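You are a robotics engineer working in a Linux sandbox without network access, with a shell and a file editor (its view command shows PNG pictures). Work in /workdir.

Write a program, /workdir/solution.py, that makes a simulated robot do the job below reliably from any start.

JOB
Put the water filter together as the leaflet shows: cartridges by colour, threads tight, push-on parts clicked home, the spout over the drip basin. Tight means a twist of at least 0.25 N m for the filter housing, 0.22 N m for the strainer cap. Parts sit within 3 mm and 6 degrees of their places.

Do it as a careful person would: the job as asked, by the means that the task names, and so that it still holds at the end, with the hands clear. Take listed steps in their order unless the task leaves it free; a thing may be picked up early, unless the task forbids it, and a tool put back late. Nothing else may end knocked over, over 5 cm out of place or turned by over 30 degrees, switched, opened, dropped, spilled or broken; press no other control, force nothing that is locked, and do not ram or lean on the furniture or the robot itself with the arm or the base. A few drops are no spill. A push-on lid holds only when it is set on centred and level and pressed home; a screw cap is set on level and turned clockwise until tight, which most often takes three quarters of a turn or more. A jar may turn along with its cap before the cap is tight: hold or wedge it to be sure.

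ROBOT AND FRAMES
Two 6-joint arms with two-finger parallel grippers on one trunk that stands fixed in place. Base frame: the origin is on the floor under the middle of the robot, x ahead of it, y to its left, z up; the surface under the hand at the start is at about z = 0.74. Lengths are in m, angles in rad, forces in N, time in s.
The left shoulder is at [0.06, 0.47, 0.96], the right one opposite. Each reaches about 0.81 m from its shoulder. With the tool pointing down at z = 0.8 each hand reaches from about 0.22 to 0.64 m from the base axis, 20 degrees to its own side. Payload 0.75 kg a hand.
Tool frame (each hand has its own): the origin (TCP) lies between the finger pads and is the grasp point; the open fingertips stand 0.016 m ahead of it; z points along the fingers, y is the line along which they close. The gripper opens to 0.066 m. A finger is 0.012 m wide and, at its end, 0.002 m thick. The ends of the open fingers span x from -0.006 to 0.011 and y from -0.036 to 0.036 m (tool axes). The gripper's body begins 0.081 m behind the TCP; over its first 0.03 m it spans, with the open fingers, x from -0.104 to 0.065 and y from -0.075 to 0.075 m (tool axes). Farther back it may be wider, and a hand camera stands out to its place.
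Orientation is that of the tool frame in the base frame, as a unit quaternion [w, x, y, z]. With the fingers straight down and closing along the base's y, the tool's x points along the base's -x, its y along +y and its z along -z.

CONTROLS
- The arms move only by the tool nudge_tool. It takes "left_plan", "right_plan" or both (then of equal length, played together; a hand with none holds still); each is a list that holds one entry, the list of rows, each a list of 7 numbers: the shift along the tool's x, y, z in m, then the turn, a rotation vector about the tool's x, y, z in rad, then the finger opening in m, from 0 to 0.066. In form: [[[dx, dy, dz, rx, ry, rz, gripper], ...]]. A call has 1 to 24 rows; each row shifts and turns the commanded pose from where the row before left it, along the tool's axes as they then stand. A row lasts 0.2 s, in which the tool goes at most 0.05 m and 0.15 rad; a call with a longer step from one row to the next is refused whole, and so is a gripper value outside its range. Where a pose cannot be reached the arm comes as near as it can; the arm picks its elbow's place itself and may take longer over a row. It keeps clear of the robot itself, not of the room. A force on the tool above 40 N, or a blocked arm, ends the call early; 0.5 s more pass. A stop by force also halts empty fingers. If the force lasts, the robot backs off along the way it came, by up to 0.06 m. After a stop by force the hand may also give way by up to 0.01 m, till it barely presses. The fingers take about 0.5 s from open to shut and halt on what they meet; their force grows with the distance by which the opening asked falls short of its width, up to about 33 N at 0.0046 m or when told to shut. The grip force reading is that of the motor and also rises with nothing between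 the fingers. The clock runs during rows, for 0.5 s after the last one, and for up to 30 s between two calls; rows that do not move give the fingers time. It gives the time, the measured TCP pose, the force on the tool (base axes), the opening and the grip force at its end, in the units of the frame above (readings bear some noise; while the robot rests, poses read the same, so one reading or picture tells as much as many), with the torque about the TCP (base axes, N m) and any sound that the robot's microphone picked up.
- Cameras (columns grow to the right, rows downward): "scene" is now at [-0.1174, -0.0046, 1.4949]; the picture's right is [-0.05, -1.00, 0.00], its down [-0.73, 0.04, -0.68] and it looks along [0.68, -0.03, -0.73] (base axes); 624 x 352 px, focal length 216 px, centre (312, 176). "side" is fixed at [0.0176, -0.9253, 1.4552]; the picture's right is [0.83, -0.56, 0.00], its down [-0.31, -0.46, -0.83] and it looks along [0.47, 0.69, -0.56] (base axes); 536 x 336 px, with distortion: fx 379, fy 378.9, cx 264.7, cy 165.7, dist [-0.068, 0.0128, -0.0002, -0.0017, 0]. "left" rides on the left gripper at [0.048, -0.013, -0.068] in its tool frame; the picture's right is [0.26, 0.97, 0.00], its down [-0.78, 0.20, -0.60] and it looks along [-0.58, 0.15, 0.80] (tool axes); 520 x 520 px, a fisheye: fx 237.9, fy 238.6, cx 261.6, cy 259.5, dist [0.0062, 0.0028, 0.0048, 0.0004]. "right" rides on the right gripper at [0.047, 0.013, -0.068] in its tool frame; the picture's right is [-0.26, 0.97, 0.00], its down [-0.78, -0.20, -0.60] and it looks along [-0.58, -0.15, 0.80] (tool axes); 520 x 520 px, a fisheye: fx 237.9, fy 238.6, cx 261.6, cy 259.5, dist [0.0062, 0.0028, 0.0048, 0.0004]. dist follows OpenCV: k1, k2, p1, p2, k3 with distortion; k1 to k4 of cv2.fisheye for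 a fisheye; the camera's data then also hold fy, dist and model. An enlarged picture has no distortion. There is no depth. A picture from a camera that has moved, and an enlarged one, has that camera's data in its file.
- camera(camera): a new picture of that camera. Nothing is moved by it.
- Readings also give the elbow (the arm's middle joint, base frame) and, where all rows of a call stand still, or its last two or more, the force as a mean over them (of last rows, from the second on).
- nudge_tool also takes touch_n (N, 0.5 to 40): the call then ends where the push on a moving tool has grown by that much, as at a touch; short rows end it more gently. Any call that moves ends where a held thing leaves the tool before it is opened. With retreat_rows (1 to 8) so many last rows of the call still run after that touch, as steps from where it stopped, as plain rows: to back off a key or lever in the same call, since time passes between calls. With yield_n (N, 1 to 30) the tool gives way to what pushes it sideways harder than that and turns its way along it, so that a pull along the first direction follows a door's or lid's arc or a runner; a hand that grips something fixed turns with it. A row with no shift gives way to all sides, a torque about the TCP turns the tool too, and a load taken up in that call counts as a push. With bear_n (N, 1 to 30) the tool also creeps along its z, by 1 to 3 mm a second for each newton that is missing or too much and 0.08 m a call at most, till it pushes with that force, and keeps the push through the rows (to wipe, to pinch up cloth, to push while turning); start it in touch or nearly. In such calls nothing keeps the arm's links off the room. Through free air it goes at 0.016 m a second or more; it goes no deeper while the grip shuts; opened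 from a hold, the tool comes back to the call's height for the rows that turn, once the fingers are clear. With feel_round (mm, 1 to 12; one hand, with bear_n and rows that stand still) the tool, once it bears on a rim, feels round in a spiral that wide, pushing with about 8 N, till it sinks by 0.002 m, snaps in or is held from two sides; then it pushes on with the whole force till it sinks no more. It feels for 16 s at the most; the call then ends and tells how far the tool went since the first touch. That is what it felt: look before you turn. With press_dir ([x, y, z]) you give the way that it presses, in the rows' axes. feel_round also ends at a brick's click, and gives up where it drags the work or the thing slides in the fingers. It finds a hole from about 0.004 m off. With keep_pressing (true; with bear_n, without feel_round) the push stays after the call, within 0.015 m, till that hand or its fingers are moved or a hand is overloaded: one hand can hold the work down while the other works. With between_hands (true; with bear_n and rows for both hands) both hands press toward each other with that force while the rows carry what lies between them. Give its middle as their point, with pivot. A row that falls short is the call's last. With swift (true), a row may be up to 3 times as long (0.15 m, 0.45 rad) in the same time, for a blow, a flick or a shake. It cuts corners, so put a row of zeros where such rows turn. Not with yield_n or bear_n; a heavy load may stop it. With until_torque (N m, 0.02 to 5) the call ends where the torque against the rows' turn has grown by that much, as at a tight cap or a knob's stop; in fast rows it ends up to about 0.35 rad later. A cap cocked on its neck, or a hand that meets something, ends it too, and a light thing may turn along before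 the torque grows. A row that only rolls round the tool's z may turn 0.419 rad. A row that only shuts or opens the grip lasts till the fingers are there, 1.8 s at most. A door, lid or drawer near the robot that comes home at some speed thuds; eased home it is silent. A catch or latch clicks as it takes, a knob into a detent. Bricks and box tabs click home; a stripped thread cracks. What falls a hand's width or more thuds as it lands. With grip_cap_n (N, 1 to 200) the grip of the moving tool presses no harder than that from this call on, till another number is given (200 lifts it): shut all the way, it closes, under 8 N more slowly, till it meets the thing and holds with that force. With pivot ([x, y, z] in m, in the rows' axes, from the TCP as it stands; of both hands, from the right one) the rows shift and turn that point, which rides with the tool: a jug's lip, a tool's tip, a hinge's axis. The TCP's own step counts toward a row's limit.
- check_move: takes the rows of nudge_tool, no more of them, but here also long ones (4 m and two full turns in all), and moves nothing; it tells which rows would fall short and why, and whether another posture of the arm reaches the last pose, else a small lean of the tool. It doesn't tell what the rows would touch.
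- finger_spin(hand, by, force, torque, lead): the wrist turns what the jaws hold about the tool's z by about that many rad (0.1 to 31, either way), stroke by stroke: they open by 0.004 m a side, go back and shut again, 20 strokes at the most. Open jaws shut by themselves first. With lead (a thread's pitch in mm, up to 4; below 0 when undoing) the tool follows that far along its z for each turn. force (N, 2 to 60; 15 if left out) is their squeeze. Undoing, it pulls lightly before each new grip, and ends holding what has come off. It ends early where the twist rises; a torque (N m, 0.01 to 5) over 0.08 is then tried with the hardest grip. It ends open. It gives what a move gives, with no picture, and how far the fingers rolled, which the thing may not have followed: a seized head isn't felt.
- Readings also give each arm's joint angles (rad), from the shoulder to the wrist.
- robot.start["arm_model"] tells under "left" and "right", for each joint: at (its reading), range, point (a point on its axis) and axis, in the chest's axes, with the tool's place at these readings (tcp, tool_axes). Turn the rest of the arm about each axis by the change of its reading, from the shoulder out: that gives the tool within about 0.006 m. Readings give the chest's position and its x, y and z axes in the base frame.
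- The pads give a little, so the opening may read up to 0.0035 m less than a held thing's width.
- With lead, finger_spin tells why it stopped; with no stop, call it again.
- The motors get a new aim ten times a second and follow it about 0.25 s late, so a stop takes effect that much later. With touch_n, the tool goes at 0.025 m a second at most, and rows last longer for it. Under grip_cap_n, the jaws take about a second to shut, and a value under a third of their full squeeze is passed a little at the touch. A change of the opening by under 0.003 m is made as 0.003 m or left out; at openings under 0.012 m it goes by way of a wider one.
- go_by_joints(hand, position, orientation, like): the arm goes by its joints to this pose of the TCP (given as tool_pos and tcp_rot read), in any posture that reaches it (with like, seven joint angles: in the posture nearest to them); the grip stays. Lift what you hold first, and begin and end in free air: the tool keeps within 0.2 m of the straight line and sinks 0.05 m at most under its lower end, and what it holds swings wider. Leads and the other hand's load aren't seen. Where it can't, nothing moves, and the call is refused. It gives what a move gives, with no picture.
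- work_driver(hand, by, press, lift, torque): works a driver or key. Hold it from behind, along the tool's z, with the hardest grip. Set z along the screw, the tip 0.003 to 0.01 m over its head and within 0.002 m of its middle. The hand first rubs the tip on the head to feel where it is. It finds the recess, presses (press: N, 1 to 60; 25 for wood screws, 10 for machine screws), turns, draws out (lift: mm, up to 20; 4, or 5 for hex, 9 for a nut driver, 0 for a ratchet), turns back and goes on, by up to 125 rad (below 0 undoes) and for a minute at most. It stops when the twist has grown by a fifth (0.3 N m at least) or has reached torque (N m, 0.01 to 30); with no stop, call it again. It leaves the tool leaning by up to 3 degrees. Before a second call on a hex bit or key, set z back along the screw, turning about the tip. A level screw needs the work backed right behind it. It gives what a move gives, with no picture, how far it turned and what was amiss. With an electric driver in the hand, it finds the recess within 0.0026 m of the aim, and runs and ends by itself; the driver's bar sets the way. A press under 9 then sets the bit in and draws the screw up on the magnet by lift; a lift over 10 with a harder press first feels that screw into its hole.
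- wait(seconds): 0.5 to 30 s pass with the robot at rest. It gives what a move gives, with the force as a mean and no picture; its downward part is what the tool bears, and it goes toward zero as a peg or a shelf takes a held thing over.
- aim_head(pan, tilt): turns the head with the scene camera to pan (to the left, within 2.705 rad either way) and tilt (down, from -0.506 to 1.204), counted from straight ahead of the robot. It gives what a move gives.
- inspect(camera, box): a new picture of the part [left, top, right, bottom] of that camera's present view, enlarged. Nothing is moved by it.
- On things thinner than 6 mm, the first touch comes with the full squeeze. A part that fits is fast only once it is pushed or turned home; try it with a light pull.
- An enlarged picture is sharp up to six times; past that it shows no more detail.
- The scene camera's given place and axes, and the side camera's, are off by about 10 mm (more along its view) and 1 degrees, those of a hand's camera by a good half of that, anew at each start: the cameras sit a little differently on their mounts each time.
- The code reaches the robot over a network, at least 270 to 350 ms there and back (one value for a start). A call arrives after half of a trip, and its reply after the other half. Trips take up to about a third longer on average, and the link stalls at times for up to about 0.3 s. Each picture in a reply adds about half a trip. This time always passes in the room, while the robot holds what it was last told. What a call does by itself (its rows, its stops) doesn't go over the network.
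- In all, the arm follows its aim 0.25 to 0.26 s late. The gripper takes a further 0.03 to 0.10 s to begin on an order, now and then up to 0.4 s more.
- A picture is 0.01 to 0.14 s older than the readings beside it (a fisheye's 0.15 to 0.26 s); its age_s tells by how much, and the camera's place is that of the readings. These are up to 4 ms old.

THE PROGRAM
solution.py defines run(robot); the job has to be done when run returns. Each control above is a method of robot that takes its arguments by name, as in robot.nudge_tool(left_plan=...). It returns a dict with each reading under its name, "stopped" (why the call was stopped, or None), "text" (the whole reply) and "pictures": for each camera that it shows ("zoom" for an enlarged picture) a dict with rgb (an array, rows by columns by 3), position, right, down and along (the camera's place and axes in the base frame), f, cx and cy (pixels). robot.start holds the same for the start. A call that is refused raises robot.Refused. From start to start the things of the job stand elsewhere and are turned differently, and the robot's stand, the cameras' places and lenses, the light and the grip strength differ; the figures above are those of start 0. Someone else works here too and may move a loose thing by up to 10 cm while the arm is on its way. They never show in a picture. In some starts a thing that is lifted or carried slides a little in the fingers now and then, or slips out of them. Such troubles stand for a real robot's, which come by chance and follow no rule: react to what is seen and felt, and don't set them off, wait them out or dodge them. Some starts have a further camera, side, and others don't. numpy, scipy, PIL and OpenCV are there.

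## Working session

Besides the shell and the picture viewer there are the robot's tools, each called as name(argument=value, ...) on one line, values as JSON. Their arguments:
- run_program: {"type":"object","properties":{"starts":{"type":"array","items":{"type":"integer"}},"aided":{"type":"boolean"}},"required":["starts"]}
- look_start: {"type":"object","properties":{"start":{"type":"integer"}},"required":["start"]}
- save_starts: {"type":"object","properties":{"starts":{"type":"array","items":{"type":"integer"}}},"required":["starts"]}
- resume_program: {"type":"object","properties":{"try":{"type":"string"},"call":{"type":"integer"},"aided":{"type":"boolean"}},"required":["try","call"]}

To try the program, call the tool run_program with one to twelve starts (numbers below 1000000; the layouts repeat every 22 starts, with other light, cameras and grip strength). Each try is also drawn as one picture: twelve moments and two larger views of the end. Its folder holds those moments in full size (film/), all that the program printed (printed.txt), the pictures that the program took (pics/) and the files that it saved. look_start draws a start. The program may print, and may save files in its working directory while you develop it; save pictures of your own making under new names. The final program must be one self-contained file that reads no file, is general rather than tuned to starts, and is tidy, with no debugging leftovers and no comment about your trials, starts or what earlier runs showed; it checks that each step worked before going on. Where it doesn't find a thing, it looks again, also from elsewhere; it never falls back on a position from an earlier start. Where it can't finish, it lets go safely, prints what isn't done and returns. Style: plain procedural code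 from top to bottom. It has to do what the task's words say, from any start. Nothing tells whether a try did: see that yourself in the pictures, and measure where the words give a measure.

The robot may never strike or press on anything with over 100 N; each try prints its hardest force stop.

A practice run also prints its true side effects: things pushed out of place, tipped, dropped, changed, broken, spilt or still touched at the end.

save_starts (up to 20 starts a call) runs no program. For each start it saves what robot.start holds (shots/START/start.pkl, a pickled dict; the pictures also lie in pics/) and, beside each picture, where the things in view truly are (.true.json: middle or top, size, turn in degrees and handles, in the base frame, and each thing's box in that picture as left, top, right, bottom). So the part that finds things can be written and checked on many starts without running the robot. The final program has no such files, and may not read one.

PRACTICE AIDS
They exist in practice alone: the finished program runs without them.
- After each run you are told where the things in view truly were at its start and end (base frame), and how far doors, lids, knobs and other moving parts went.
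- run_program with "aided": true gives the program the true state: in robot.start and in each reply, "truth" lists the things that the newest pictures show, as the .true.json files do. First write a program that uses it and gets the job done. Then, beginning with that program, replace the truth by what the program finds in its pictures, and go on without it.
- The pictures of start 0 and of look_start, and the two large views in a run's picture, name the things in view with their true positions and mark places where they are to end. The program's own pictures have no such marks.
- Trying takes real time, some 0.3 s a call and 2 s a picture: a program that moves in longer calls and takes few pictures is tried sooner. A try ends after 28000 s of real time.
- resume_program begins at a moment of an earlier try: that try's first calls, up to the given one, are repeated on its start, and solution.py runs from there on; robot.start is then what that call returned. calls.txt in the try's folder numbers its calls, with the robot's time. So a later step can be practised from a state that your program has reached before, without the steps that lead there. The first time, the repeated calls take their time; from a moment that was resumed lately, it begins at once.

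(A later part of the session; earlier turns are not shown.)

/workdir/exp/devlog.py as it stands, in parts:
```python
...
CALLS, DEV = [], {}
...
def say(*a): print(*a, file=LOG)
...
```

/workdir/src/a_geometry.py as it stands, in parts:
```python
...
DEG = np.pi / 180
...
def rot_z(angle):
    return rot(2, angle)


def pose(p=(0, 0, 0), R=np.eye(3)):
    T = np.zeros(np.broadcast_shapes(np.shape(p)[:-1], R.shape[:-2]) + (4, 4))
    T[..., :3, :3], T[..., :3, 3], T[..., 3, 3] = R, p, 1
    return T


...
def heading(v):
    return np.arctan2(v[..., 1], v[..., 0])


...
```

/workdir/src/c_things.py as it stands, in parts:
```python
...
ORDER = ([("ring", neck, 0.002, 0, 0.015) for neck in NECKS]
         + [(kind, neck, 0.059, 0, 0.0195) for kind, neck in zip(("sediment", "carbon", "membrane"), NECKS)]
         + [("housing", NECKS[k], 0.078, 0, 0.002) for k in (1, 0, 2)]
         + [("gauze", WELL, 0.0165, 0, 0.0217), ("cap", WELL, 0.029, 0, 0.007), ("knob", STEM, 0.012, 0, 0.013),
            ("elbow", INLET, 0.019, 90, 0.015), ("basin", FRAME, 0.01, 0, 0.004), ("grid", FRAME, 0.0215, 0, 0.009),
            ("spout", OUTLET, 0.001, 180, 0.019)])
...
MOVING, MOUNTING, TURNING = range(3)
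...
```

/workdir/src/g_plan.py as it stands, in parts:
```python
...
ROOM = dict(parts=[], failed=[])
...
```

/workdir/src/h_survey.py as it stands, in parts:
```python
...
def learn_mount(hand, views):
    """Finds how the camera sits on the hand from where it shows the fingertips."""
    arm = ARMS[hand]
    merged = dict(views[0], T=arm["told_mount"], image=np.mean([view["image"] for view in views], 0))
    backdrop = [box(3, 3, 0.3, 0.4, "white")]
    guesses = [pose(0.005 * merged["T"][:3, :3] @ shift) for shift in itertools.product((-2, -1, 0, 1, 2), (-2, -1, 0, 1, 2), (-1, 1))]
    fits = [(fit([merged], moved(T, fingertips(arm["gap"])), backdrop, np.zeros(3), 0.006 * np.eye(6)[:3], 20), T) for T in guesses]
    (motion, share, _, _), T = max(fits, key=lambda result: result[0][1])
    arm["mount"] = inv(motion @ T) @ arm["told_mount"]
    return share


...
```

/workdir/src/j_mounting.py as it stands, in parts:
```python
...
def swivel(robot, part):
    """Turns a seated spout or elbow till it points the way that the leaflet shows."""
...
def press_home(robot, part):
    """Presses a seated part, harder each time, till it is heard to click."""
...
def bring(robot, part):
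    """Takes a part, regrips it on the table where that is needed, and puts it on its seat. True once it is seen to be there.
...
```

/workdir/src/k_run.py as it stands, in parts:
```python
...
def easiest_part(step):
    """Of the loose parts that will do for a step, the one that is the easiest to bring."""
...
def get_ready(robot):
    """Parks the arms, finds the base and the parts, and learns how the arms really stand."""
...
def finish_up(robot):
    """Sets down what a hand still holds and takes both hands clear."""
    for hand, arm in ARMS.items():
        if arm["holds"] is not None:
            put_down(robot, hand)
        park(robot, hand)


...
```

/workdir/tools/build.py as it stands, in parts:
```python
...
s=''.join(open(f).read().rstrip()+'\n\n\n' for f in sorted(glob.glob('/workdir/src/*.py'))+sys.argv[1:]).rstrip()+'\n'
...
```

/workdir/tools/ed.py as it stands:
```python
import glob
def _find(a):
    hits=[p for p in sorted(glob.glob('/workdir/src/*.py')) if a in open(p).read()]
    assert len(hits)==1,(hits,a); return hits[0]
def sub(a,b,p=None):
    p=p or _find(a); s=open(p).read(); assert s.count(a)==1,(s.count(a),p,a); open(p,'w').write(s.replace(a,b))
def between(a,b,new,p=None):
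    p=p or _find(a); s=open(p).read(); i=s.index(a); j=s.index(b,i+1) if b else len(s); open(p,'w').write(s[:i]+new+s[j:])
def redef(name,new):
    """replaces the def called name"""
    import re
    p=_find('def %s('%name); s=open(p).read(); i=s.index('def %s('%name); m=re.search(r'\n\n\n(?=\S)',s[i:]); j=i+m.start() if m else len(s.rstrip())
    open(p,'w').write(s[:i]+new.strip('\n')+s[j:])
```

```bash
cd /workdir && cat exp/trace.py; ls runs | awk -F_ '{print $1}' | uniq -c | tail -14 | tr '\n' ' '; ls runs/033_start* | head -30; sed -n 1,118p src/j_mounting.py
```

```text
# ---- development only: tracing of the steps
LOWERLOG = open('lowerlog.txt', 'w', buffering=1)
def tru(kind, T):
    robot = DEV['robot']
    if not robot.truth or T is None: return ''
    c = [t for t in robot.truth if NAMES.get(t['name']) == kind]
    if not c: return 'true?'
    t = min(c, key=lambda t: np.linalg.norm(np.array(t['centre']) - T[:3, 3]))
    return 'true %d %d %d t%d y%d' % (*np.round(np.array(t['centre']) * 1e3), t['tilt'], t['yaw'])
def fm(v, k=1e3, f='%.1f'): return '(' + ' '.join(f % x for x in np.ravel(v) * k) + ')'
def at_(T): return 'None' if T is None else fm(T[:3, 3], f='%.0f') + ('' if T[2, 2] > 0.995 else 't%d' % (np.arccos(T[2, 2]) / DEG))
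def traced(name, before=None):
    def deco(after):
        f = globals()[name]
        def g(*a, **kw):
            b = before(*a, **kw) if before else None
            t0 = time.process_time(); r = f(*a, **kw); DEV['dt'] = time.process_time() - t0; DEV['b'] = b
            try: line = after(r, *a, **kw)
            except Exception: line = traceback.format_exc()
            if line is not None: say('[%d %ds] %s %s' % (DEV['robot'].n, DEV['robot'].clock, name, line))
            return r
        globals()[name] = g
    return deco
def ori(hand, T): return '%d/%d' % (np.arccos(-T[2, 2]) / DEG, wrap(heading(T[:3, 2]) - heading(T[:3, 3] - shoulder(hand))) / DEG)
@traced('find_base')
def _(r, robot): return '%s %s %.1f' % (r, at_(ROOM.get('base')), heading(ROOM['base'][:3, 0]) / DEG if r else 0)
@traced('learn_arm')
def _(r, robot, h):
    arm = ARMS[h]; DEV['fits'] = h == 'right'
    return '%s %s n%d off %s stand %s' % (h, r, len(arm['sightings']), fm(arm['faults'][:6], 1 / DEG), fm(arm['faults'][12:15]))
@traced('survey', lambda robot: [p['T'] for p in ROOM['parts']])
def _(r, robot): return '%.0fs ' % DEV['dt'] + ' '.join('%s%s' % (p['kind'], at_(p['T'])) for p, T in zip(ROOM['parts'], DEV['b']) if p['T'] is None or (T is not None and p['T'] is not T) or (T is None and DEV.get('fits')))
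@traced('find_again')
def _(r, robot, part): return '%s %s' % (part['kind'], at_(part['T']))
@traced('plan_grip')
def _(r, part): return part['kind'] + ' ' + at_(part['T']) + (' NONE' if r is None else ' %s w%d %s via %s c%.1f' % (r[0], r[2] * 1e3, ori(r[0], r[1]), None if r[3] is None else at_(r[3]), r[4])) + (' %.0fs' % DEV['dt'] if DEV['dt'] > 5 else '')
@traced('shift_part', lambda robot, part, *a: part['T'])
def _(r, robot, part, *a): return '%s %s %s -> %s' % (r, part['kind'], at_(DEV['b']), at_(part['T']))
@traced('plan_drawing')
def _(r, part, solids): DEV['drawing'] = 'NONE' if r is None else '%s %s w%d %s' % (r[0], ori(r[0], r[1]), r[2] * 1e3, fm(r[3][:2], f='%.0f'))
@traced('draw', lambda robot, part: (part['T'], tru(part['kind'], part['T'])))
def _(r, robot, part): return '%s %s %s %s -> %s %s' % (part['kind'], DEV['drawing'], at_(DEV['b'][0]), DEV['b'][1], at_(part['T']), tru(part['kind'], DEV['b'][0]))
@traced('locate', lambda robot, hand, part: part['T'])
def _(r, robot, hand, part): return None if r and np.linalg.norm((part['T'] - DEV['b'])[:3, 3]) < 0.008 else '%s %s -> %s' % (r, at_(DEV['b']), at_(part['T']))
@traced('take')
def _(r, robot, hand, part, at, width): return '%s gap %.1f %s' % (r, ARMS[hand]['gap'] * 1e3, tru(part['kind'], at)) if not r or abs(ARMS[hand]['gap'] - width + 0.002) > 0.003 else None
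@traced('still_held', lambda robot, hand: ARMS[hand]['holds'])
def _(r, robot, hand): return 'LOST' if DEV['b'] is not None and not r else None
@traced('slide')
def _(r, robot, hand, *goals, **kw): return None if r else 'HELD BACK %s' % fm((tool(hand) - goals[-1])[:3, 3])
@traced('see_grip', lambda hand, views: ARMS[hand]['grip'])
def _(r, hand, views):
    d = difference(ARMS[hand]['grip'], DEV['b'])
    if np.linalg.norm(d[:3]) > 0.0025 or np.linalg.norm(d[3:]) > 3 * DEG: return '%s%s' % (fm(d[:3]), fm(d[3:], 1 / DEG))
@traced('see_base', lambda hand, views: ROOM['base'])
def _(r, hand, views):
    if r is DEV['b']: return 'HIDDEN'
    d = difference(r, DEV['b'])
    if np.linalg.norm(d[:3]) > 0.005 or abs(d[5]) > 1.5 * DEG: return '%s %s' % (fm(d[:3]), fm(d[3:], 1 / DEG))
@traced('line_up', lambda robot, *a: robot.n)
def _(r, robot, hand, seat, *a):
    DEV['lined'] = '%s c%d' % (ori(hand, tool(hand)), robot.n - DEV['b'])
    if r is not None:
        part = ARMS[hand]['holds']; nominal = r @ inv(seat) @ part['seat']
        DEV['hover'] = (part, true_at(part['kind'], r), level_axes(hand, r), (nominal - held_pose(hand))[:3, 3])
    return 'NONE' if r is None else None
def true_at(kind, T):
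    c = [np.array(t['centre']) for t in DEV['robot'].truth or [] if NAMES.get(t['name']) == kind]
    return min(c, key=lambda p: np.linalg.norm(p - T[:3, 3])) if c else None
_still_to_go = still_to_go
def still_to_go(hand, T):
    r = _still_to_go(hand, T); DEV.setdefault('togo', []).append(r); return r
@traced('lower', lambda robot, hand, T: (DEV.update(togo=[]), ARMS[hand]['holds'])[1])
def _(r, robot, hand, T):
    part, g = DEV['b'], DEV['togo']
    print(robot.n, part['kind'], hand, DEV['lined'], '%.1f' % (r * 1e3), *[fm(x) for x in g], file=LOWERLOG)
    return '%s %.1f of %.0f %s %s' % (DEV['lined'], r * 1e3, part['sink'] * 1e3, ''.join(fm(x) for x in g[:2] + g[2:][-1:]), tru(part['kind'], T) if r > 0.003 else '')
@traced('seated')
def _(r, robot, hand, part, *a):
    hover, now = DEV.pop('hover', [None]), true_at(part['kind'], seat_of(part))
    bias = ' bias %s' % fm(np.vstack([hover[2], UP]) @ (now - hover[1] - hover[3])) if r and hover[0] is part and now is not None and hover[1] is not None else ''
    return '%s %s %s%s' % (r, None if part['T'] is None else fm((part['T'] - seat_of(part))[:3, 3]) + ' t%.1f turn %.0f' % (np.arccos(min(part['T'][2, 2], 1)) / DEG, turn_left(part) / DEG), tru(part['kind'], seat_of(part)), bias)
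@traced('widest_swing')
def _(r, part, angle): return 'NONE' if r is None else '%s w%d n%d %s..%s' % (r[0], r[1] * 1e3, len(r[2]) - 1, ori(r[0], ROOM['base'] @ r[2][0]), ori(r[0], ROOM['base'] @ r[2][-1]))
@traced('pressing_pose')
def _(r, part): return 'NONE' if r is None else r[0] + ' ' + ori(r[0], ROOM['base'] @ r[1])
@traced('push')
def _(r, robot, hand, point, force):
    c = CALLS[-2]['reply']; return '%d F %s moved %s' % (force, fm(c[hand + '_ft_force'], 1, '%.0f'), fm(np.array(c[hand + '_tool_pos']) - CALLS[-3]['reply'].get(hand + '_tool_pos', 0)))
@traced('stroke')
def _(r, robot, hand, *a):
    c = [c for c in CALLS[-3:] if 'until_torque' in c['kw']][-1]['reply']
    DEV.setdefault('strokes', []).append('%d%s:%d' % (r[0] / DEG, '!' * bool(r[1]), 100 * c[hand + '_torque'][2]))
@traced('screwed_down')
def _(r, robot, hand, part): return '%.1f after %s base %s %.1f %s' % (r * 1e3, ' '.join(DEV.pop('strokes', [])), fm((ROOM['base'] - ROOM['home'])[:2, 3]), heading((inv(ROOM['home']) @ ROOM['base'])[:3, 0]) / DEG, tru(part['kind'], seat_of(part)))
@traced('screw_tight')
def _(r, robot, part): return None if r else 'FAILED ' + ' '.join(DEV.pop('strokes', []))
@traced('press_home')
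def _(r, robot, part): return '%s %s' % (r, tru(part['kind'], seat_of(part)))
@traced('put_down', lambda robot, hand, place=None: ARMS[hand]['holds'])
def _(r, robot, hand, place=None): return at_(DEV['b']['T'])
@traced('mount_part')
def _(r, robot, part): checkpoint(robot); return '%s %s =====' % (part['kind'], r)
@traced('get_ready')
def _(r, robot): checkpoint(robot); return '%s =====' % r
_run = run
def run(robot):
    robot = DEV['robot'] = Logged(robot)
    try: _run(robot)
    except Exception: say(traceback.format_exc()); print('CRASH', traceback.format_exc()[-600:])
    finally: FITFILE.close(); say('end [%d] %ds cpu %d' % (robot.n, robot.clock, time.process_time())); dump()
PATIENCE = 3800
@traced('undone_steps')
def _(r, robot): return '%s %s' % ([s[0] for s in r], ' '.join(fm((p['T'] - seat_of(p))[:3, 3]) for p in ROOM['parts'] if p['kind'] in ('basin', 'grid')))

@traced('see_turn', lambda hand, views, part, w: turn_left(part))
def _(r, hand, views, part, w): return '%.0f -> %.0f %s' % (DEV['b'] / DEG, turn_left(part) / DEG, tru(part['kind'], seat_of(part)))
      6 027       8 028       1 029       1 030      10 031      12 032      10 033      10 034      10 035       8 036       1 037       1 038       6 039      10 040 runs/033_start177:
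calls.pkl
calls.txt
ck_1021.pkl
ck_107.pkl
ck_1074.pkl
ck_135.pkl
ck_159.pkl
ck_224.pkl
ck_245.pkl
ck_275.pkl
ck_388.pkl
ck_485.pkl
ck_51.pkl
ck_603.pkl
ck_624.pkl
ck_776.pkl
ck_809.pkl
ck_891.pkl
ck_915.pkl
film
film.png
fitlog.txt
fits.pkl
log.txt
lowerlog.txt
pics
printed.txt
solution.py

# ---------------------------------------------------------------- putting a held part on its seat

# The joints stick and have play, so a part comes to its seat from one side only, in two long steps, and with the elbow at rest.
RUN_UP, ELBOW_SLACK = np.array([0.001, 0.003]), (-0.009, 0.002)
HOVER = 0.014
TRIAL_OFFSETS = 0.0008 * np.array([(0, 0), (1, 0), (-1, 0), (0, 0), (0, 1), (0, -1), (2, 0), (-2, 0), (1, 1), (-1, -1), (1, -1), (-1, 1),
                                   (0, 0), (3, 0), (-3, 0), (0, 2), (0, -2), (2, 1), (-2, -1), (2, -1), (-2, 1)])
PRESS_FORCES = (20, 28, 33, 33)


def level_axes(hand, T):
    """The level directions at T in towards a hand's shoulder and across."""
    inward = unit((shoulder(hand) - T[:3, 3]) * [1, 1, 0])
    return np.array([inward, np.cross(UP, inward)])


def foot_of(kind):
    return surface_points(kind)[:, 2].min() * UP


def still_to_go(hand, T):
    """How far the foot of the held part is from its place at T: inwards, across and down."""
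    foot = foot_of(ARMS[hand]["holds"]["kind"])
    return np.vstack([level_axes(hand, T), -UP]) @ (apply(T, foot) - apply(held_pose(hand), foot))


def sinking(hand):
    """How the held part's foot, and how the commanded pose, shift with the aims of the three big joints while the elbow sticks."""
    arm = ARMS[hand]
    T, points, _ = chain(hand, arm["angles"])
    foot = apply(T, apply(arm["grip"], foot_of(arm["holds"]["kind"])))
    at_wrist, at_foot = [jacobian(hand, arm["angles"], point)[:3, :3] for point in (points[3], foot)]
    return at_wrist - at_foot * [0, 0, 1], at_wrist


def line_up(robot, hand, seat, seen, height, run_up):
    """Holds the part this high over its seat, with or without the run-up to it, going by pictures that show both.

    Returns the seat as the hand sees it, or None if the part is gone or has slid so that it can't be put on.
    """
    arm = ARMS[hand]
    part, axes = arm["holds"], level_axes(hand, seen)
    rise = 0.005 if part["kind"] == "ring" else 0.014
    for attempt in range(4):
        shifts = sinking(hand)[1][:, 1:]
        by_shoulder, by_elbow = np.clip(axes[0] @ shifts / -shifts[2], -1, 1)
        short_by = run_up * (RUN_UP + [by_shoulder * (height - part["sink"]), 0])
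        ready = shifted(seen, height * UP - short_by @ axes) @ inv(arm["grip"])
        above = shifted(ready, rise * UP - run_up * np.array([rise * (by_shoulder + by_elbow) / 2, RUN_UP[1]]) @ axes)
        if height_over(hand, seen) < height - 0.004:
            slide(robot, hand, shifted(tool(hand), (above - tool(hand))[2, 3] * UP), stride=0.005)
        held_back = not (still_held(robot, hand) and slide(robot, hand, above, ready, stride=0.004))
        if not still_held(robot, hand) or held_back and attempt == 3:
            return None
        views = [look(robot, hand), look_at(robot, hand, part["kind"], held_pose(hand))]
        see_grip(hand, views)
        seen = see_base(hand, views) @ seat
        if np.isinf(tool_costs(hand, seen[None] @ inv(arm["grip"]), arm["width"], surroundings(), height, True)[0]):
            return None
        to_go, askew = still_to_go(hand, seen) - [*short_by, height], difference(seen, held_pose(hand))[3:] / DEG
        square = np.hypot(*askew[:2]) < 1.5 and (abs(askew[2]) < 0.7 or len(spins(part["kind"])) != 4)
        if square and (abs(to_go) < ([0.0016, 0.003, 0.005] if run_up else [0.003, 0.003, 0.006])).all():
            break
    return seen


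def lower(robot, hand, T):
    """Lowers the held part past the rim of its seat at T and, unless it is stopped there, right down. Returns how high it stays."""
    rim, axes, slack = ARMS[hand]["holds"]["sink"], np.vstack([level_axes(hand, T), -UP]), 0
    for last in (False, True):
        moves, commands = sinking(hand)
        moves, to_go = axes @ moves, still_to_go(hand, T) - [0, 0, rim]
        step = np.linalg.solve(moves, to_go)
        step[0] *= not last or step[0] * ARMS[hand]["way"][0] > 0.001
        step[2] = np.clip(step[2] * (1 + 0.5 * last) + slack, *ELBOW_SLACK) - slack
        step[1] += ((to_go[2] + 0.006 if last else to_go[2] / 2) - moves[2] @ step) / moves[2, 1]
        slack += step[2]
        glide(robot, hand, commands @ step)
        if not still_held(robot, hand):
            return np.inf
    if 0.001 < still_to_go(hand, T)[2] < rim - 0.0025:
        glide(robot, hand, -(still_to_go(hand, T)[2] + 0.004) * UP)
    if not still_held(robot, hand):
        return np.inf
    to_go = still_to_go(hand, T)
    return to_go[2] if np.hypot(*to_go[:2]) < 0.006 else rim


def put_on(robot, hand, seen):
    """Brings the held part down on its seat; where it meets the rim it is raised and tried again. False if it has to be regripped."""
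    arm = ARMS[hand]
    part, seat = arm["holds"], inv(ROOM["base"]) @ seen
    hover = part["sink"] + HOVER * (0.6 if part["kind"] == "ring" else 1)
    if part["kind"] in HEADROOM:
        seen = line_up(robot, hand, seat, seen, headroom(part), False)
        if seen is None or not slide(robot, hand, shifted(seen, (hover + 0.008) * UP) @ inv(arm["grip"]), stride=0.006):
            return False
    axes = level_axes(hand, seen) @ ROOM["base"][:3, :3]
    for offset in TRIAL_OFFSETS:
        seen = line_up(robot, hand, shifted(seat, offset @ axes), seen, hover, True)
        if seen is None:
            return False
        height = lower(robot, hand, seen)
        if 0.003 < height < part["sink"] - 0.006 and part["kind"] != "ring":
            push(robot, hand, apply(arm["grip"], np.zeros(3)), 12)
            height = min(height_over(hand, seen), 0.002)
        if not still_held(robot, hand) or height_over(hand, seen) > part["sink"] + 0.008:
            return False
        if height < (0.009 if part["kind"] == "ring" else 0.003):
            let_go(robot, hand)
            return True
    return False


def clicked(part):
    return part["kind"] in CLICKED and HEARD["clicks"] > part["clicks"]
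```

```bash
cd /workdir && for d in runs/03[123]_start*; do python3 - "$d" <<'E'
import sys,re
d=sys.argv[1]
try: L=open(d+'/log.txt').read().split('\n')
except: sys.exit()
i=[k for k,l in enumerate(L) if 'mount_part knob' in l]; j=[k for k,l in enumerate(L) if 'mount_part elbow' in l]
if not i or not j: sys.exit()
out=[]
for l in L[i[0]+1:j[0]+1]:
    if 'see_turn' in l: out.append('see'+re.sub(r'true \d+ \d+ ','z',l.split('see_turn')[1]))
    if 'widest_swing' in l: out.append(l.split('widest_swing')[1])
    if 'heard' in l: out.append(l.split('heard=')[1][:14])
    if ' push ' in l: out.append('push')
print(d[5:].replace('start',''),' |'.join(out))
E
done; ls runs/033_start*/ck_* | wc -l; sed -n 30,40p src/c_things.py; sed -n '/^def grips/,/^def /p' src/g_plan.py src/c_things.py; sed -n '/^def let_go/,/^def /p;/^def reach_for/,/^def /p;/^def approach/,/^def /p' src/i_handling.py
```

```text
031_154  left w19 n1 14/-24..14/-28 | left w19 n1 14/-21..14/-28 | left w19 n1 14/-24..14/-28 |snap  |push
031_156 snap  |push
031_157  left w19 n1 15/-27..15/-30 | left w19 n1 15/-26..15/-31 |snap  |push
031_158 snap  |push
031_161 push |snap  |push
031_164 snap  |push
031_165 snap  |push
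031_170 push |snap  |push
031_171 snap  |push
031_174 snap  |push
033_177 push |see 6 -> 6 z793 t0 y-96 | left w19 n1 15/-33..15/-27 |see -3 -> -3 z793 t0 y-86 |push |snap  |push
033_182 see -1 -> -2 z793 t0 y-90 |snap  |push
033_188 see 1 -> 0 z793 t0 y-90 |snap  |push
033_194 see 1 -> 1 z793 t0 y-91 |snap  |push
033_197 push |see 1 -> 1 z793 t0 y-91 |snap  |push
033_198 see -1 -> -20 z793 t0 y-74 | left w19 n3 15/-12..15/-31 |see -3 -> -3 z793 t0 y-88 | left w19 n1 15/-28..15/-31 |see -3 -> -3 z793 t0 y-88 |snap  |push
033_200 see 13 -> 21 z793 t0 y-111 | left w30 n3 15/22..15/42 |see 3 -> 3 z793 t0 y-93 | left w19 n1 15/-30..15/-27 |see -9 -> -9 z793 t0 y-82 | left w19 n2 15/-17..15/-26 |see -2 -> -2 z793 t0 y-88 |snap  |push
033_201 see 1 -> 1 z793 t0 y-91 |snap  |push
033_205 see -4 -> -19 z793 t0 y-71 | left w19 n3 15/-12..15/-31 |see -6 -> -6 z793 t0 y-83 | left w30 n1 15/43..15/37 |see 1 -> 0 z793 t0 y-89 |snap  |push
033_208 see -2 -> -3 z793 t0 y-87 |snap  |push
170
             *capped(0.0285, 0.04, 0.045, 0.002, "white"), *capped(0.0188, 0.045, 0.065, 0.0013, "white")],
    gauze=[*capped(0.008, 0.006, 0.0165, 0.0008, "red"), cyl(0.0079, -0.0165, 0.006, "gauze")],
    cap=capped(0.0176, -0.0142, 0.0142, 0.0018, "grey"),
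    knob=capped(0.0161, -0.0112, 0.0114, 0.003, "blue"),
    elbow=[cyl(0.011, -0.018, 0, "white", hole=0.005), *capped(0.0095, 0, 0.018, 0.002, "white"),
           cyl(0.008, 0, 0.0176, "white", frame=PORT), cyl(0.0064, 0.0176, 0.0206, "blue", frame=PORT)],
    basin=[box(0.029, 0.029, -0.01, 0.01, "grey", hole=0.0261), box(0.028, 0.028, -0.01, 0.001, "grey", hole=0.022),
           box(0.028, 0.028, -0.01, -0.007, "sunk")],
    grid=[box(0.025, 0.025, -0.0105, -0.0075, "slotted"), *capped(0.006, -0.0075, 0.0105, 0.0015, "chrome")]
    + [box(0.001, 0.009, -0.0075, -0.0074, "black", (x, 0), frame=pose(R=rot_z(k * np.pi / 2)))
       for k in range(4) for x in (0.012, 0.017, 0.022)])
def grips(kind):
    """All ways to grip a part: the tool's poses in the part's frame, the widths, and what each is good for."""
    found, own = [], [] if kind == "ring" else SHAPES[kind]
    for middle, closing, width, depth, use in grip_lines(kind):
        across = unit(UP - closing[2] * closing) if closing[2] < 0.9 else np.eye(3)[0]
        for sign in (1, -1)[:1 + (len(spins(kind)) == 1)]:
            axes = np.stack([np.cross(sign * closing, -across), sign * closing, -across], 1)
            leans = np.arange(-180, 180, 7.5) * DEG
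            to_low_corner = np.clip(leans / (15 * DEG), -1, 1)[:, None] * [0.003 * (kind == "ring"), 0, 0]
            tools = pose(middle, axes @ rot_y(leans)) @ pose([-FINGER_X, 0, -depth] + to_low_corner)
            balls = hand_balls(opening_for(width))
            room = np.min([clearance(tools @ pose([0, 0, -back]), balls, own, -1) for back in (0, 0.015, 0.03, BACK_OFF)], 0)
            body = np.min([clearance(tools @ pose([0, 0, -back]), balls[20:], own, -1) for back in (0, 0.03, BACK_OFF)], 0)
            found += [(T, width, use) for T in tools[(room > 0.003) & (body > (0.012 if kind == "spout" else 0))]]
    return [np.array(column) for column in zip(*found)]


def tool_costs(hand, tools, width, solids, rise, lenient=False):
def approach(robot, hand, at, width):
    """Brings the open fingers from their backed-off pose round a part."""
    ARMS[hand]["opening"] = opening_for(width)
    slide(robot, hand, at @ pose([0, 0, -0.035]))
    slide(robot, hand, at, stride=0.008)
    trim(robot, hand, at, np.array([0, 0, 0.01]))


def back_off(robot, hand):
def let_go(robot, hand):
    """Opens the fingers and backs off the way they came."""
    arm = ARMS[hand]
    ease(robot, hand)
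    arm["holds"]["T"] = held_pose(hand)
    set_opening(robot, hand, opening_for(arm["width"]), grip_cap_n=200)
    arm["holds"] = None
    back_off(robot, hand)


def best_pose(hand, places, rise):
```

```bash
cd /workdir; sed -n 1,12p runs/040_start244/calls.txt >/dev/null; sed -n 818,848p runs/040_start244/calls.txt | tr '\n' ';'; sed -n '/^def see_base/,/^def /p;/^def as_if_exact/,/^def /p;/^def hidden_by/,/^def /p;/^def push/,/^def /p;/^def reach_for/,/^def /p;/^def surroundings/,/^def /p' src/*.py
```

```text
818 1790.6 s nudge_tool;819 1792.8 s nudge_tool;820 1793.1 s camera;821 1793.6 s inspect;822 1796.5 s nudge_tool;823 1796.8 s camera;824 1797.3 s inspect;825 1799.3 s nudge_tool;826 1801.3 s nudge_tool;827 1803.5 s nudge_tool;828 1806.5 s nudge_tool;829 1808.4 s nudge_tool;830 1809.6 s nudge_tool;831 1811.0 s nudge_tool;832 1813.0 s nudge_tool;833 1813.4 s camera;834 1813.9 s inspect;835 1818.5 s nudge_tool;836 1818.8 s camera;837 1820.5 s nudge_tool;838 1822.5 s nudge_tool;839 1824.8 s nudge_tool;840 1826.7 s nudge_tool;841 1827.9 s nudge_tool;842 1829.3 s nudge_tool;843 1831.4 s nudge_tool;844 1831.7 s camera;845 1832.2 s inspect;846 1836.0 s nudge_tool;847 1836.3 s camera;848 1838.0 s nudge_tool;def push(robot, hand, point, force):
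    """Pushes straight down through a point of the tool, by aiming each soft joint beyond where it is, and eases off."""
    arm, torques = ARMS[hand], torques_for(hand, point, force)
    full = arm["angles"] - lag(hand, arm["angles"], np.tanh(torques)) - arm["bias"] + SOFTNESS * torques
    send(robot, hand, [*np.linspace(arm["aim"], full, 8), full, full, full])
    send(robot, hand, np.linspace(arm["aim"], arm["angles"] - lag(hand, arm["angles"], 0) - arm["bias"], 5))
    arm["way"] = np.zeros(6)


def set_opening(robot, hand, opening, **options):
def surroundings(*left_out):
    """The solids of everything on the table, but for some parts and what the hands hold."""
    held = [arm["holds"] for arm in ARMS.values()]
    parts = [part for part in ROOM["parts"] if part["T"] is not None and not any(part is other for other in [*left_out, *held])]
    return TRUNK + moved(ROOM["base"], BASE) + [solid for part in parts for solid in shape_of(part)]


def clearance(tools, balls, solids, floor=TABLE_TOP):
def hidden_by(hand, view, *left_out):
    """All that a hand's picture shows besides some parts: the table, the other things and the fingers."""
    return TABLE + surroundings(*left_out) + moved(view["tool"], fingers(ARMS[hand]["gap"]))


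def fit_part(views, kind, T, others, spread, reach):
def see_base(hand, views):
    """The base's pose as this hand sees it from where it is, or as noted if it is hidden. Notes where the base has slid to."""
    arm, at = ARMS[hand], views[0]["tool"]
    around = TABLE + moved(at, fingers(arm["gap"]))
    around += [solid for part in ROOM["parts"] if part["T"] is not None and not part["on"]
               for solid in moved(held_pose(hand) if part is arm["holds"] else part["T"], SHAPES[part["kind"]])]
    load = [solid for part in ROOM["parts"] if part["on"] for solid in moved(inv(ROOM["base"]), shape_of(part))]
    best = (0.4, ROOM["base"])
    for within in (0, 0.03, 0.13):
        start = seek_base(classify(balanced(views[0])), around, within) if within else ROOM["base"]
        if start is not None:
            freedom = np.diag([0.003, 0.003, 0.002, 0.006, 0.006, 0.012])
            motion, share, count, _ = fit(views, moved(start, BASE), around + moved(start, load), at[:3, 3], freedom, 16)
            best = max(best, (share * min(count / 40, 1), motion @ start), key=lambda option: option[0])
        if best[0] > 0.55:
            break
    shift_base(best[1])
    return best[1]


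def as_if_exact(views, base):
def as_if_exact(views, base):
    """The views with their cameras moved so that the base, which they show at this pose, lies where it is noted."""
    return [dict(view, T=ROOM["base"] @ inv(base) @ view["T"], tool=ROOM["base"] @ inv(base) @ view["tool"]) for view in views]


# ---------------------------------------------------------------- taking parts and setting them down

SQUEEZE, TOUCH = dict(ring=8, gauze=12), 4


def held_pose(hand):
def reach_for(robot, hand, at):
    """Goes to where a tool pose, given in the base's frame, is backed off. Returns the base as the hand sees it there."""
    ARMS[hand]["opening"] = WIDE_OPEN
    travel(robot, hand, angles_for(hand, ROOM["base"] @ at @ pose([0, 0, -BACK_OFF])))
    return see_base(hand, [look(robot, hand)])


def stroke(robot, hand, axis, height, steps, twist_wanted):
```

```bash
cd /workdir && python3 - <<'E'
exec(open('tools/ed.py').read())
import re
p='src/h_survey.py'; s=open(p).read()
old="""    guesses = [pose(0.005 * merged["T"][:3, :3] @ shift) for shift in itertools.product((-2, -1, 0, 1, 2), (-2, -1, 0, 1, 2), (-1, 1))]
"""
new="""    guesses = [pose(0.005 * merged["T"][:3, :3] @ shift) for shift in itertools.product(range(-3, 4), range(-3, 4), range(-5, 6, 2))]
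"""
assert old in s; open(p,'w').write(s.replace(old,new))
E
cat > exp/sw.py <<'E'
_ws = widest_swing
_grips = grips
def widest_swing(part, angle):
    global grips
    ghosts = [dict(kind=k, T=ROOM['base'] @ pose([*pl, h]), on=False) for k, pl, h, _, _ in ORDER if k in ('housing', 'cap', 'knob')]
    ROOM['parts'] += ghosts
    def grips(kind):
        t, w, u = _grips(kind); k = (w == DEV['w']) | (u != TURNING)
        return t[k], w[k], u[k]
    try: return _ws(part, angle)
    finally:
        del ROOM['parts'][-len(ghosts):]; grips = _grips
def _run(robot):
    if not get_ready(robot): return say('not ready')
    ROOM['failed'] = []
    part = easiest_part(ORDER[12]); say('bring', bring(robot, part))
    place = part['seat'][:3, 3]
    def go(off, w):
        DEV['w'] = w; part['seat'] = pose(place, rot_z((90 + off) * DEG)); say('#### target', -90 + off + round(heading(ROOM['base'][:3, 0]) / DEG), 'w', w)
        say('#### ->', swivel(robot, part))
    global range
    import builtins
    range = lambda *a: builtins.range(3) if a == (10,) else builtins.range(*a)
    for off, w in ((0, 0.03), (7, 0.03), (0, 0.019), (7, 0.03), (0, 0.03), (-5, 0.03), (0, 0.03), (7, 0.03)): go(off, w)
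    say('press', press_home(robot, part))
    for off, w in ((0, 0.019), (7, 0.03), (0, 0.03)): go(off, w)
    finish_up(robot)
E
python3 tools/build.py exp/devlog.py exp/trace.py exp/sw.py; python3 - <<'E'
exec(open('/workdir/tools/dev.py').read()); print(ORDER[12])
E
time python3 tools/mounttest.py 040 | tail -20
```

```text
2632 lines
('elbow', (-0.086, 0.105), 0.019, 90, 0.015)
040_240 left  share 0.55 [-6.3  3.8  3.5] 86
040_240 right share 0.71 [ 0.7 -4.6 -2.6] 83
040_241 left  share 0.69 [ 1.2 -1.1 -9.6] 75
040_241 right share 0.64 [1.8 0.  5.1] 79
040_242 left  share 0.68 [-0.5  3.2 -3.4] 77
040_242 right share 0.65 [  6.8  -2.5 -12.2] 67
040_243 left  share 0.66 [ 6.3 -5.8 -8.1] 81
040_243 right share 0.66 [  8.9  -1.  -10.1] 78
040_244 left  share 0.68 [ 4.   4.8 -5.8] 74
040_244 right share 0.65 [ 2.5 -0.1  9.1] 81
040_245 left  share 0.67 [-0.9  0.  -3.7] 78
040_245 right share 0.63 [ 1.1  2.  -2.5] 80
040_246 left  share 0.65 [-6.9  0.4  1.5] 75
040_246 right share 0.71 [-3.  -6.4 -0.9] 82
040_247 left  share 0.63 [0.2 5.8 0.3] 70
040_247 right share 0.52 [-12.2  -5.9  18.2] 78
040_248 left  share 0.56 [-1.2  3.5 -0.9] 67
040_248 right share 0.55 [-0.1 -6.6  8.7] 74
040_249 left  share 0.72 [ 1.9  4.6 -3.7] 67
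040_249 right share 0.68 [ 5.9 -6.3 -2.7] 77
real	1m10.820s
user	2m16.587s
sys	0m0.524s
```

run_program(starts=[244,247], aided=true)

```text
start 244: the program ran to its end; ended at 689 s after 357 calls; force stops 0; side effects: none; picture: runs/042_start244/film.png
truly, at the start (base frame, m): seal ring middle [0.466, -0.36, 0.759], turned -83.0 degrees; sediment cartridge middle [0.461, 0.169, 0.784], turned -165.0 degrees; seal ring middle [0.475, -0.438, 0.759], turned -83.0 degrees; carbon cartridge middle [0.615, 0.352, 0.784], turned -97.0 degrees; seal ring middle [0.484, -0.515, 0.759], turned -83.0 degrees; membrane cartridge middle [0.625, 0.15, 0.784], turned -110.0 degrees; gauze strainer middle [0.471, 0.23, 0.756], turned -125.0 degrees; drip basin middle [0.601, -0.4, 0.75], turned -106.0 degrees; drip grid middle [0.48, -0.678, 0.75], turned 153.0 degrees; filter housing middle [0.751, 0.396, 0.769], turned 178.0 degrees; filter housing middle [0.299, 0.174, 0.769], turned -35.0 degrees; filter housing middle [0.727, 0.275, 0.769], turned -53.0 degrees; strainer cap middle [0.39, 0.044, 0.754], turned 128.0 degrees; inlet elbow middle [0.719, 0.178, 0.75], turned 98.0 degrees; tap knob middle [0.32, -0.372, 0.751], turned 108.0 degrees; swan-neck spout middle [0.698, -0.408, 0.835], turned -2.0 degrees
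truly, at the end (base frame, m): seal ring middle [0.466, -0.36, 0.759], turned -83.0 degrees; sediment cartridge middle [0.461, 0.169, 0.784], turned -165.0 degrees; seal ring middle [0.475, -0.438, 0.759], turned -83.0 degrees; carbon cartridge middle [0.615, 0.352, 0.784], turned -97.0 degrees; seal ring middle [0.484, -0.515, 0.759], turned -83.0 degrees; membrane cartridge middle [0.626, 0.146, 0.784], turned -110.0 degrees; gauze strainer middle [0.471, 0.23, 0.756], turned -125.0 degrees; drip basin middle [0.601, -0.4, 0.75], turned -106.0 degrees; drip grid middle [0.48, -0.678, 0.75], turned 153.0 degrees; filter housing middle [0.751, 0.396, 0.769], turned 178.0 degrees; filter housing middle [0.299, 0.174, 0.769], turned -35.0 degrees; filter housing middle [0.312, -0.067, 0.769], turned 42.0 degrees; strainer cap middle [0.39, 0.044, 0.754], turned 128.0 degrees; inlet elbow middle [0.472, 0.04, 0.792], turned -83.0 degrees; tap knob middle [0.32, -0.372, 0.751], turned 108.0 degrees; swan-neck spout middle [0.698, -0.408, 0.835], turned -2.0 degrees

start 247: the program ran to its end; ended at 768 s after 384 calls; force stops 0; side effects: none; picture: runs/042_start247/film.png
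truly, at the start (base frame, m): seal ring middle [0.484, -0.216, 0.759], turned -91.0 degrees; sediment cartridge middle [0.527, 0.419, 0.784], turned -171.0 degrees; seal ring middle [0.483, -0.294, 0.759], turned -91.0 degrees; carbon cartridge middle [0.443, 0.507, 0.784], turned -8.0 degrees; seal ring middle [0.482, -0.372, 0.759], turned -91.0 degrees; membrane cartridge middle [0.448, 0.289, 0.784], turned 113.0 degrees; gauze strainer middle [0.304, 0.447, 0.756], turned 135.0 degrees; drip basin middle [0.582, -0.228, 0.75], turned -68.0 degrees; drip grid middle [0.711, -0.419, 0.75], turned 13.0 degrees; filter housing middle [0.762, 0.335, 0.769], turned -169.0 degrees; filter housing middle [0.34, 0.313, 0.769], turned -85.0 degrees; filter housing middle [0.628, 0.387, 0.769], turned -117.0 degrees; strainer cap middle [0.353, 0.105, 0.754], turned 105.0 degrees; inlet elbow middle [0.75, 0.524, 0.75], turned 130.0 degrees; tap knob middle [0.372, -0.177, 0.751], turned -134.0 degrees; swan-neck spout middle [0.676, -0.296, 0.835], turned 0.0 degrees
truly, at the end (base frame, m): seal ring middle [0.484, -0.216, 0.759], turned -91.0 degrees; sediment cartridge middle [0.527, 0.419, 0.784], turned -171.0 degrees; seal ring middle [0.483, -0.294, 0.759], turned -91.0 degrees; carbon cartridge middle [0.443, 0.507, 0.784], turned -8.0 degrees; seal ring middle [0.482, -0.372, 0.759], turned -91.0 degrees; membrane cartridge middle [0.448, 0.289, 0.784], turned 113.0 degrees; gauze strainer middle [0.304, 0.447, 0.756], turned 135.0 degrees; drip basin middle [0.582, -0.228, 0.75], turned -68.0 degrees; drip grid middle [0.711, -0.419, 0.75], turned 13.0 degrees; filter housing middle [0.762, 0.335, 0.769], turned -169.0 degrees; filter housing middle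 [0.34, 0.313, 0.769], turned -85.0 degrees; filter housing middle [0.628, 0.387, 0.769], turned -117.0 degrees; strainer cap middle [0.353, 0.105, 0.754], turned 105.0 degrees; inlet elbow middle [0.472, 0.19, 0.792], turned -82.0 degrees; tap knob middle [0.372, -0.177, 0.751], turned -134.0 degrees; swan-neck spout middle [0.676, -0.296, 0.835], turned 0.0 degrees
```

```bash
cd /workdir; for s in 244 247; do echo == $s; grep -E "####|see_turn|widest|heard|learn_arm|press|find_base|seated False" runs/042_start$s/log.txt | sed -E 's/^\[[0-9]+ [0-9]+s\] //; s/true [0-9]+ [0-9]+ /z/; s/widest_swing/ws/; s/see_turn/see/' | cut -c1-130 | tr '\n' '|' | sed 's/|#### target/\n#### target/g'; echo; done
```

```text
== 244
find_base True (567 -74 774) -0.3|learn_arm left True n8 off (-0.4 0.3 0.2 0.4 1.8 0.3) stand (16.9 -1.2 1.7)|learn_arm right True n8 off (-0.3 0.2 -0.3 1.3 1.4 -1.4) stand (11.7 -6.3 -0.7)|see -1 -> -1 z793 t0 y-90
#### target -90 w 0.03|#### -> True
#### target -83 w 0.03|ws left w30 n1 22/46..22/52|see 4 -> 5 z793 t0 y-85|ws left w30 n1 22/47..22/52|see -0 -> -1 z793 t0 y-79|#### -> True
#### target -90 w 0.019|ws left w19 n1 15/-16..14/-24|see -10 -> -10 z793 t0 y-79|ws left w19 n2 14/-14..14/-24|see -7 -> -7 z793 t0 y-82|ws left w19 n1 15/-16..15/-24|see -8 -> -7 z793 t0 y-81|#### -> False
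#### target -83 w 0.03|#### -> True
#### target -90 w 0.03|ws left w30 n1 22/53..22/45|see 2 -> 2 z793 t0 y-90|#### -> True
#### target -96 w 0.03|ws left w30 n1 22/43..22/40|see 0 -> 0 z793 t0 y-93|#### -> True
#### target -91 w 0.03|ws left w30 n1 22/40..22/45|see 2 -> 2 z793 t0 y-90|#### -> True
#### target -84 w 0.03|ws left w30 n2 22/42..22/52|see 3 -> 3 z793 t0 y-83|#### -> True|pressing_pose left 14/1|   [275] nudge_tool  heard=snap |press_home True z792 t0 y-83|press True
#### target -90 w 0.019|ws left w19 n1 15/-19..15/-24|see -6 -> -6 z792 t0 y-83|ws left w19 n1 14/-17..14/-24|see -6 -> -6 z792 t0 y-83|ws left w19 n1 15/-18..15/-24|see -6 -> -7 z792 t0 y-83|#### -> False
#### target -83 w 0.03|#### -> True
#### target -90 w 0.03|ws left w30 n1 22/52..22/45|see -5 -> -5 z792 t0 y-83|ws left w30 n1 22/50..22/45|see -5 -> -5 z792 t0 y-83|ws left w30 n1 22/50..22/45|see -5 -> -5 z792 t0 y-83|#### -> False|
== 247
find_base True (574 74 774) 0.2|learn_arm left True n8 off (0.8 0.2 0.2 -1.0 1.8 -3.3) stand (17.3 -8.5 1.3)|learn_arm right True n8 off (-0.3 -0.0 0.3 -0.2 -0.2 4.0) stand (11.1 -3.7 0.8)|see 2 -> 2 z793 t0 y-91
#### target -90 w 0.03|#### -> True
#### target -83 w 0.03|ws left w30 n2 22/32..22/41|see 5 -> 4 z793 t0 y-85|ws left w30 n1 22/36..22/40|see 2 -> 2 z793 t0 y-83|#### -> True
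#### target -90 w 0.019|ws left w19 n1 15/-30..15/-35|see -3 -> -3 z793 t0 y-85|ws left w19 n1 15/-32..15/-35|see -4 -> -4 z793 t0 y-85|ws left w19 n1 15/-31..15/-35|see -2 -> -1 z793 t0 y-87|#### -> True
#### target -83 w 0.03|ws left w30 n1 22/35..22/41|see 3 -> 3 z793 t0 y-83|ws left w30 n1 22/37..22/40|see 2 -> 1 z793 t0 y-82|#### -> True
#### target -90 w 0.03|ws left w30 n1 22/39..22/33|see -15 -> -16 z793 t0 y-72|ws left w30 n2 22/49..22/33|see 4 -> 3 z793 t0 y-92|ws left w30 n1 22/30..22/33|see -3 -> -3 z793 t0 y-85|#### -> True
#### target -95 w 0.03|ws left w30 n1 22/36..22/28|see -9 -> -9 z793 t0 y-83|ws left w30 n2 22/37..22/28|see 2 -> 2 z793 t0 y-95|#### -> True
#### target -90 w 0.03|ws left w30 n1 22/26..22/33|see -0 -> -1 z793 t0 y-87|#### -> True
#### target -83 w 0.03|ws left w30 n1 22/34..22/40|see 2 -> 2 z793 t0 y-82|#### -> True|pressing_pose left 0/34|   [312] nudge_tool  heard=snap |press_home True z792 t0 y-82|press True
#### target -90 w 0.019|ws left w19 n1 14/-30..14/-35|see -7 -> -6 z792 t0 y-82|ws left w19 n1 14/-29..14/-35|see -7 -> -6 z792 t0 y-82|ws left w19 n1 14/-29..14/-35|see -7 -> -6 z792 t0 y-82|#### -> False
#### target -83 w 0.03|#### -> True
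#### target -90 w 0.03|ws left w30 n1 22/40..22/34|see -5 -> -5 z792 t0 y-82|ws left w30 n1 22/38..22/33|see -5 -> -5 z792 t0 y-82|ws left w30 n1 22/39..22/33|see -4 -> -5 z792 t0 y-82|#### -> False|
```

```bash
cd /workdir && python3 - <<'E'
import glob,re,collections
C=collections.Counter(); P=collections.Counter()
for f in sorted(glob.glob('runs/0[23][0-9]_start*/log.txt')):
    if f<'runs/027': continue
    L=open(f).read().split('\n')
    for i,l in enumerate(L):
        kind=next((m.split('mount_part ')[1].split()[0] for m in L[i:] if 'mount_part ' in m),None)
        if 'heard=snap' in l or 'heard=click' in l:
            nxt=re.sub(r'^\[\d+ \d+s\] ','',L[i+1])
            key=' '.join(nxt.split()[:2]) if nxt.startswith('push') else nxt.split()[0] if nxt.split() else ''
            C[kind,key]+=1
            if not nxt.startswith('push 2') and not nxt.startswith('push 3'): print(f,kind,L[i-1][:110],'|',nxt[:100])
        if ' push 12 ' in l:
            P[kind]+=1
            if kind in('elbow','spout'): print('   ',f[5:17],kind,L[i-1].split('lower')[-1][:60],'|',l.split('push')[1],'|',next(m for m in L[i:] if 'seated' in m).split('seated')[1][:75])
print(sorted(C.items(),key=str)); print(P)
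E
sed -n '/^def see_grip/,/^def /p' src/i_handling.py; sed -n '/^def seatings/,/^def /p' src/g_plan.py
```

```text
    028_start150 elbow  23/-65 c6 6.6 of 15 (0.1 3.7 30.7)(-0.8 -0.6 22.2)(1.8 -1.2 |  12 F (-8 5 14) moved (-0.1 0.6 -0.1) |  True (-0.4 -0.3 -0.4) t0.5 turn -1 true 489 142 793 t0 y-92 bias (-0.4 -0.
    033_start177 elbow  23/-47 c4 5.4 of 15 (-0.3 2.8 31.4)(-1.9 -0.4 20.5)(3.1 -1. |  12 F (-2 1 16) moved (-0.1 0.2 -0.1) |  True (-0.2 -0.5 -0.4) t0.4 turn 6 true 479 91 793 t0 y-96 bias (-1.0 -0.6 
    033_start197 elbow  35/-51 c7 6.6 of 15 (-1.1 4.3 29.5)(-1.0 -0.5 23.5)(0.6 -1. |  12 F (1 -1 11) moved (-0.2 1.3 -6.3) |  True (-0.1 -0.7 -0.4) t0.4 turn 1 true 479 140 793 t0 y-91 bias (0.6 0.5 0
[(('elbow', 'push 20'), 29), (('elbow', 'push 28'), 4), (('knob', 'push 20'), 32), (('knob', 'push 28'), 1), (('spout', 'push 20'), 30), (('spout', 'push 28'), 1)]
Counter({'gauze': 8, 'elbow': 3, 'knob': 3})
def see_grip(hand, views):
    """Notes how the held part lies in the fingers. A ring that is squashed out of shape is taken to lie as it was gripped."""
    arm, at = ARMS[hand], views[0]["tool"]
    if arm["holds"]["kind"] != "ring" or arm["gap"] > 0.05:
        T = fit_held(views, arm["holds"]["kind"], at @ arm["grip"], hidden_by(hand, views[0]))
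        arm["grip"] = arm["grip"] if T is None else inv(at) @ T


def see_base(hand, views):
def seatings(part):
    """The poses in which a part may be put on, each with its cost: spout and elbow can be swivelled once they are on."""
    yaws = dict(spout=(30, 60, 90, 120), elbow=(0, -45, 45, 90)).get(part["kind"], (0,))
    return [(seat_of(part) @ pose(R=rot_z(yaw * DEG)), (2.5 + abs(yaw) / 45) * (yaw != 0)) for yaw in yaws]


def headroom(part):
```

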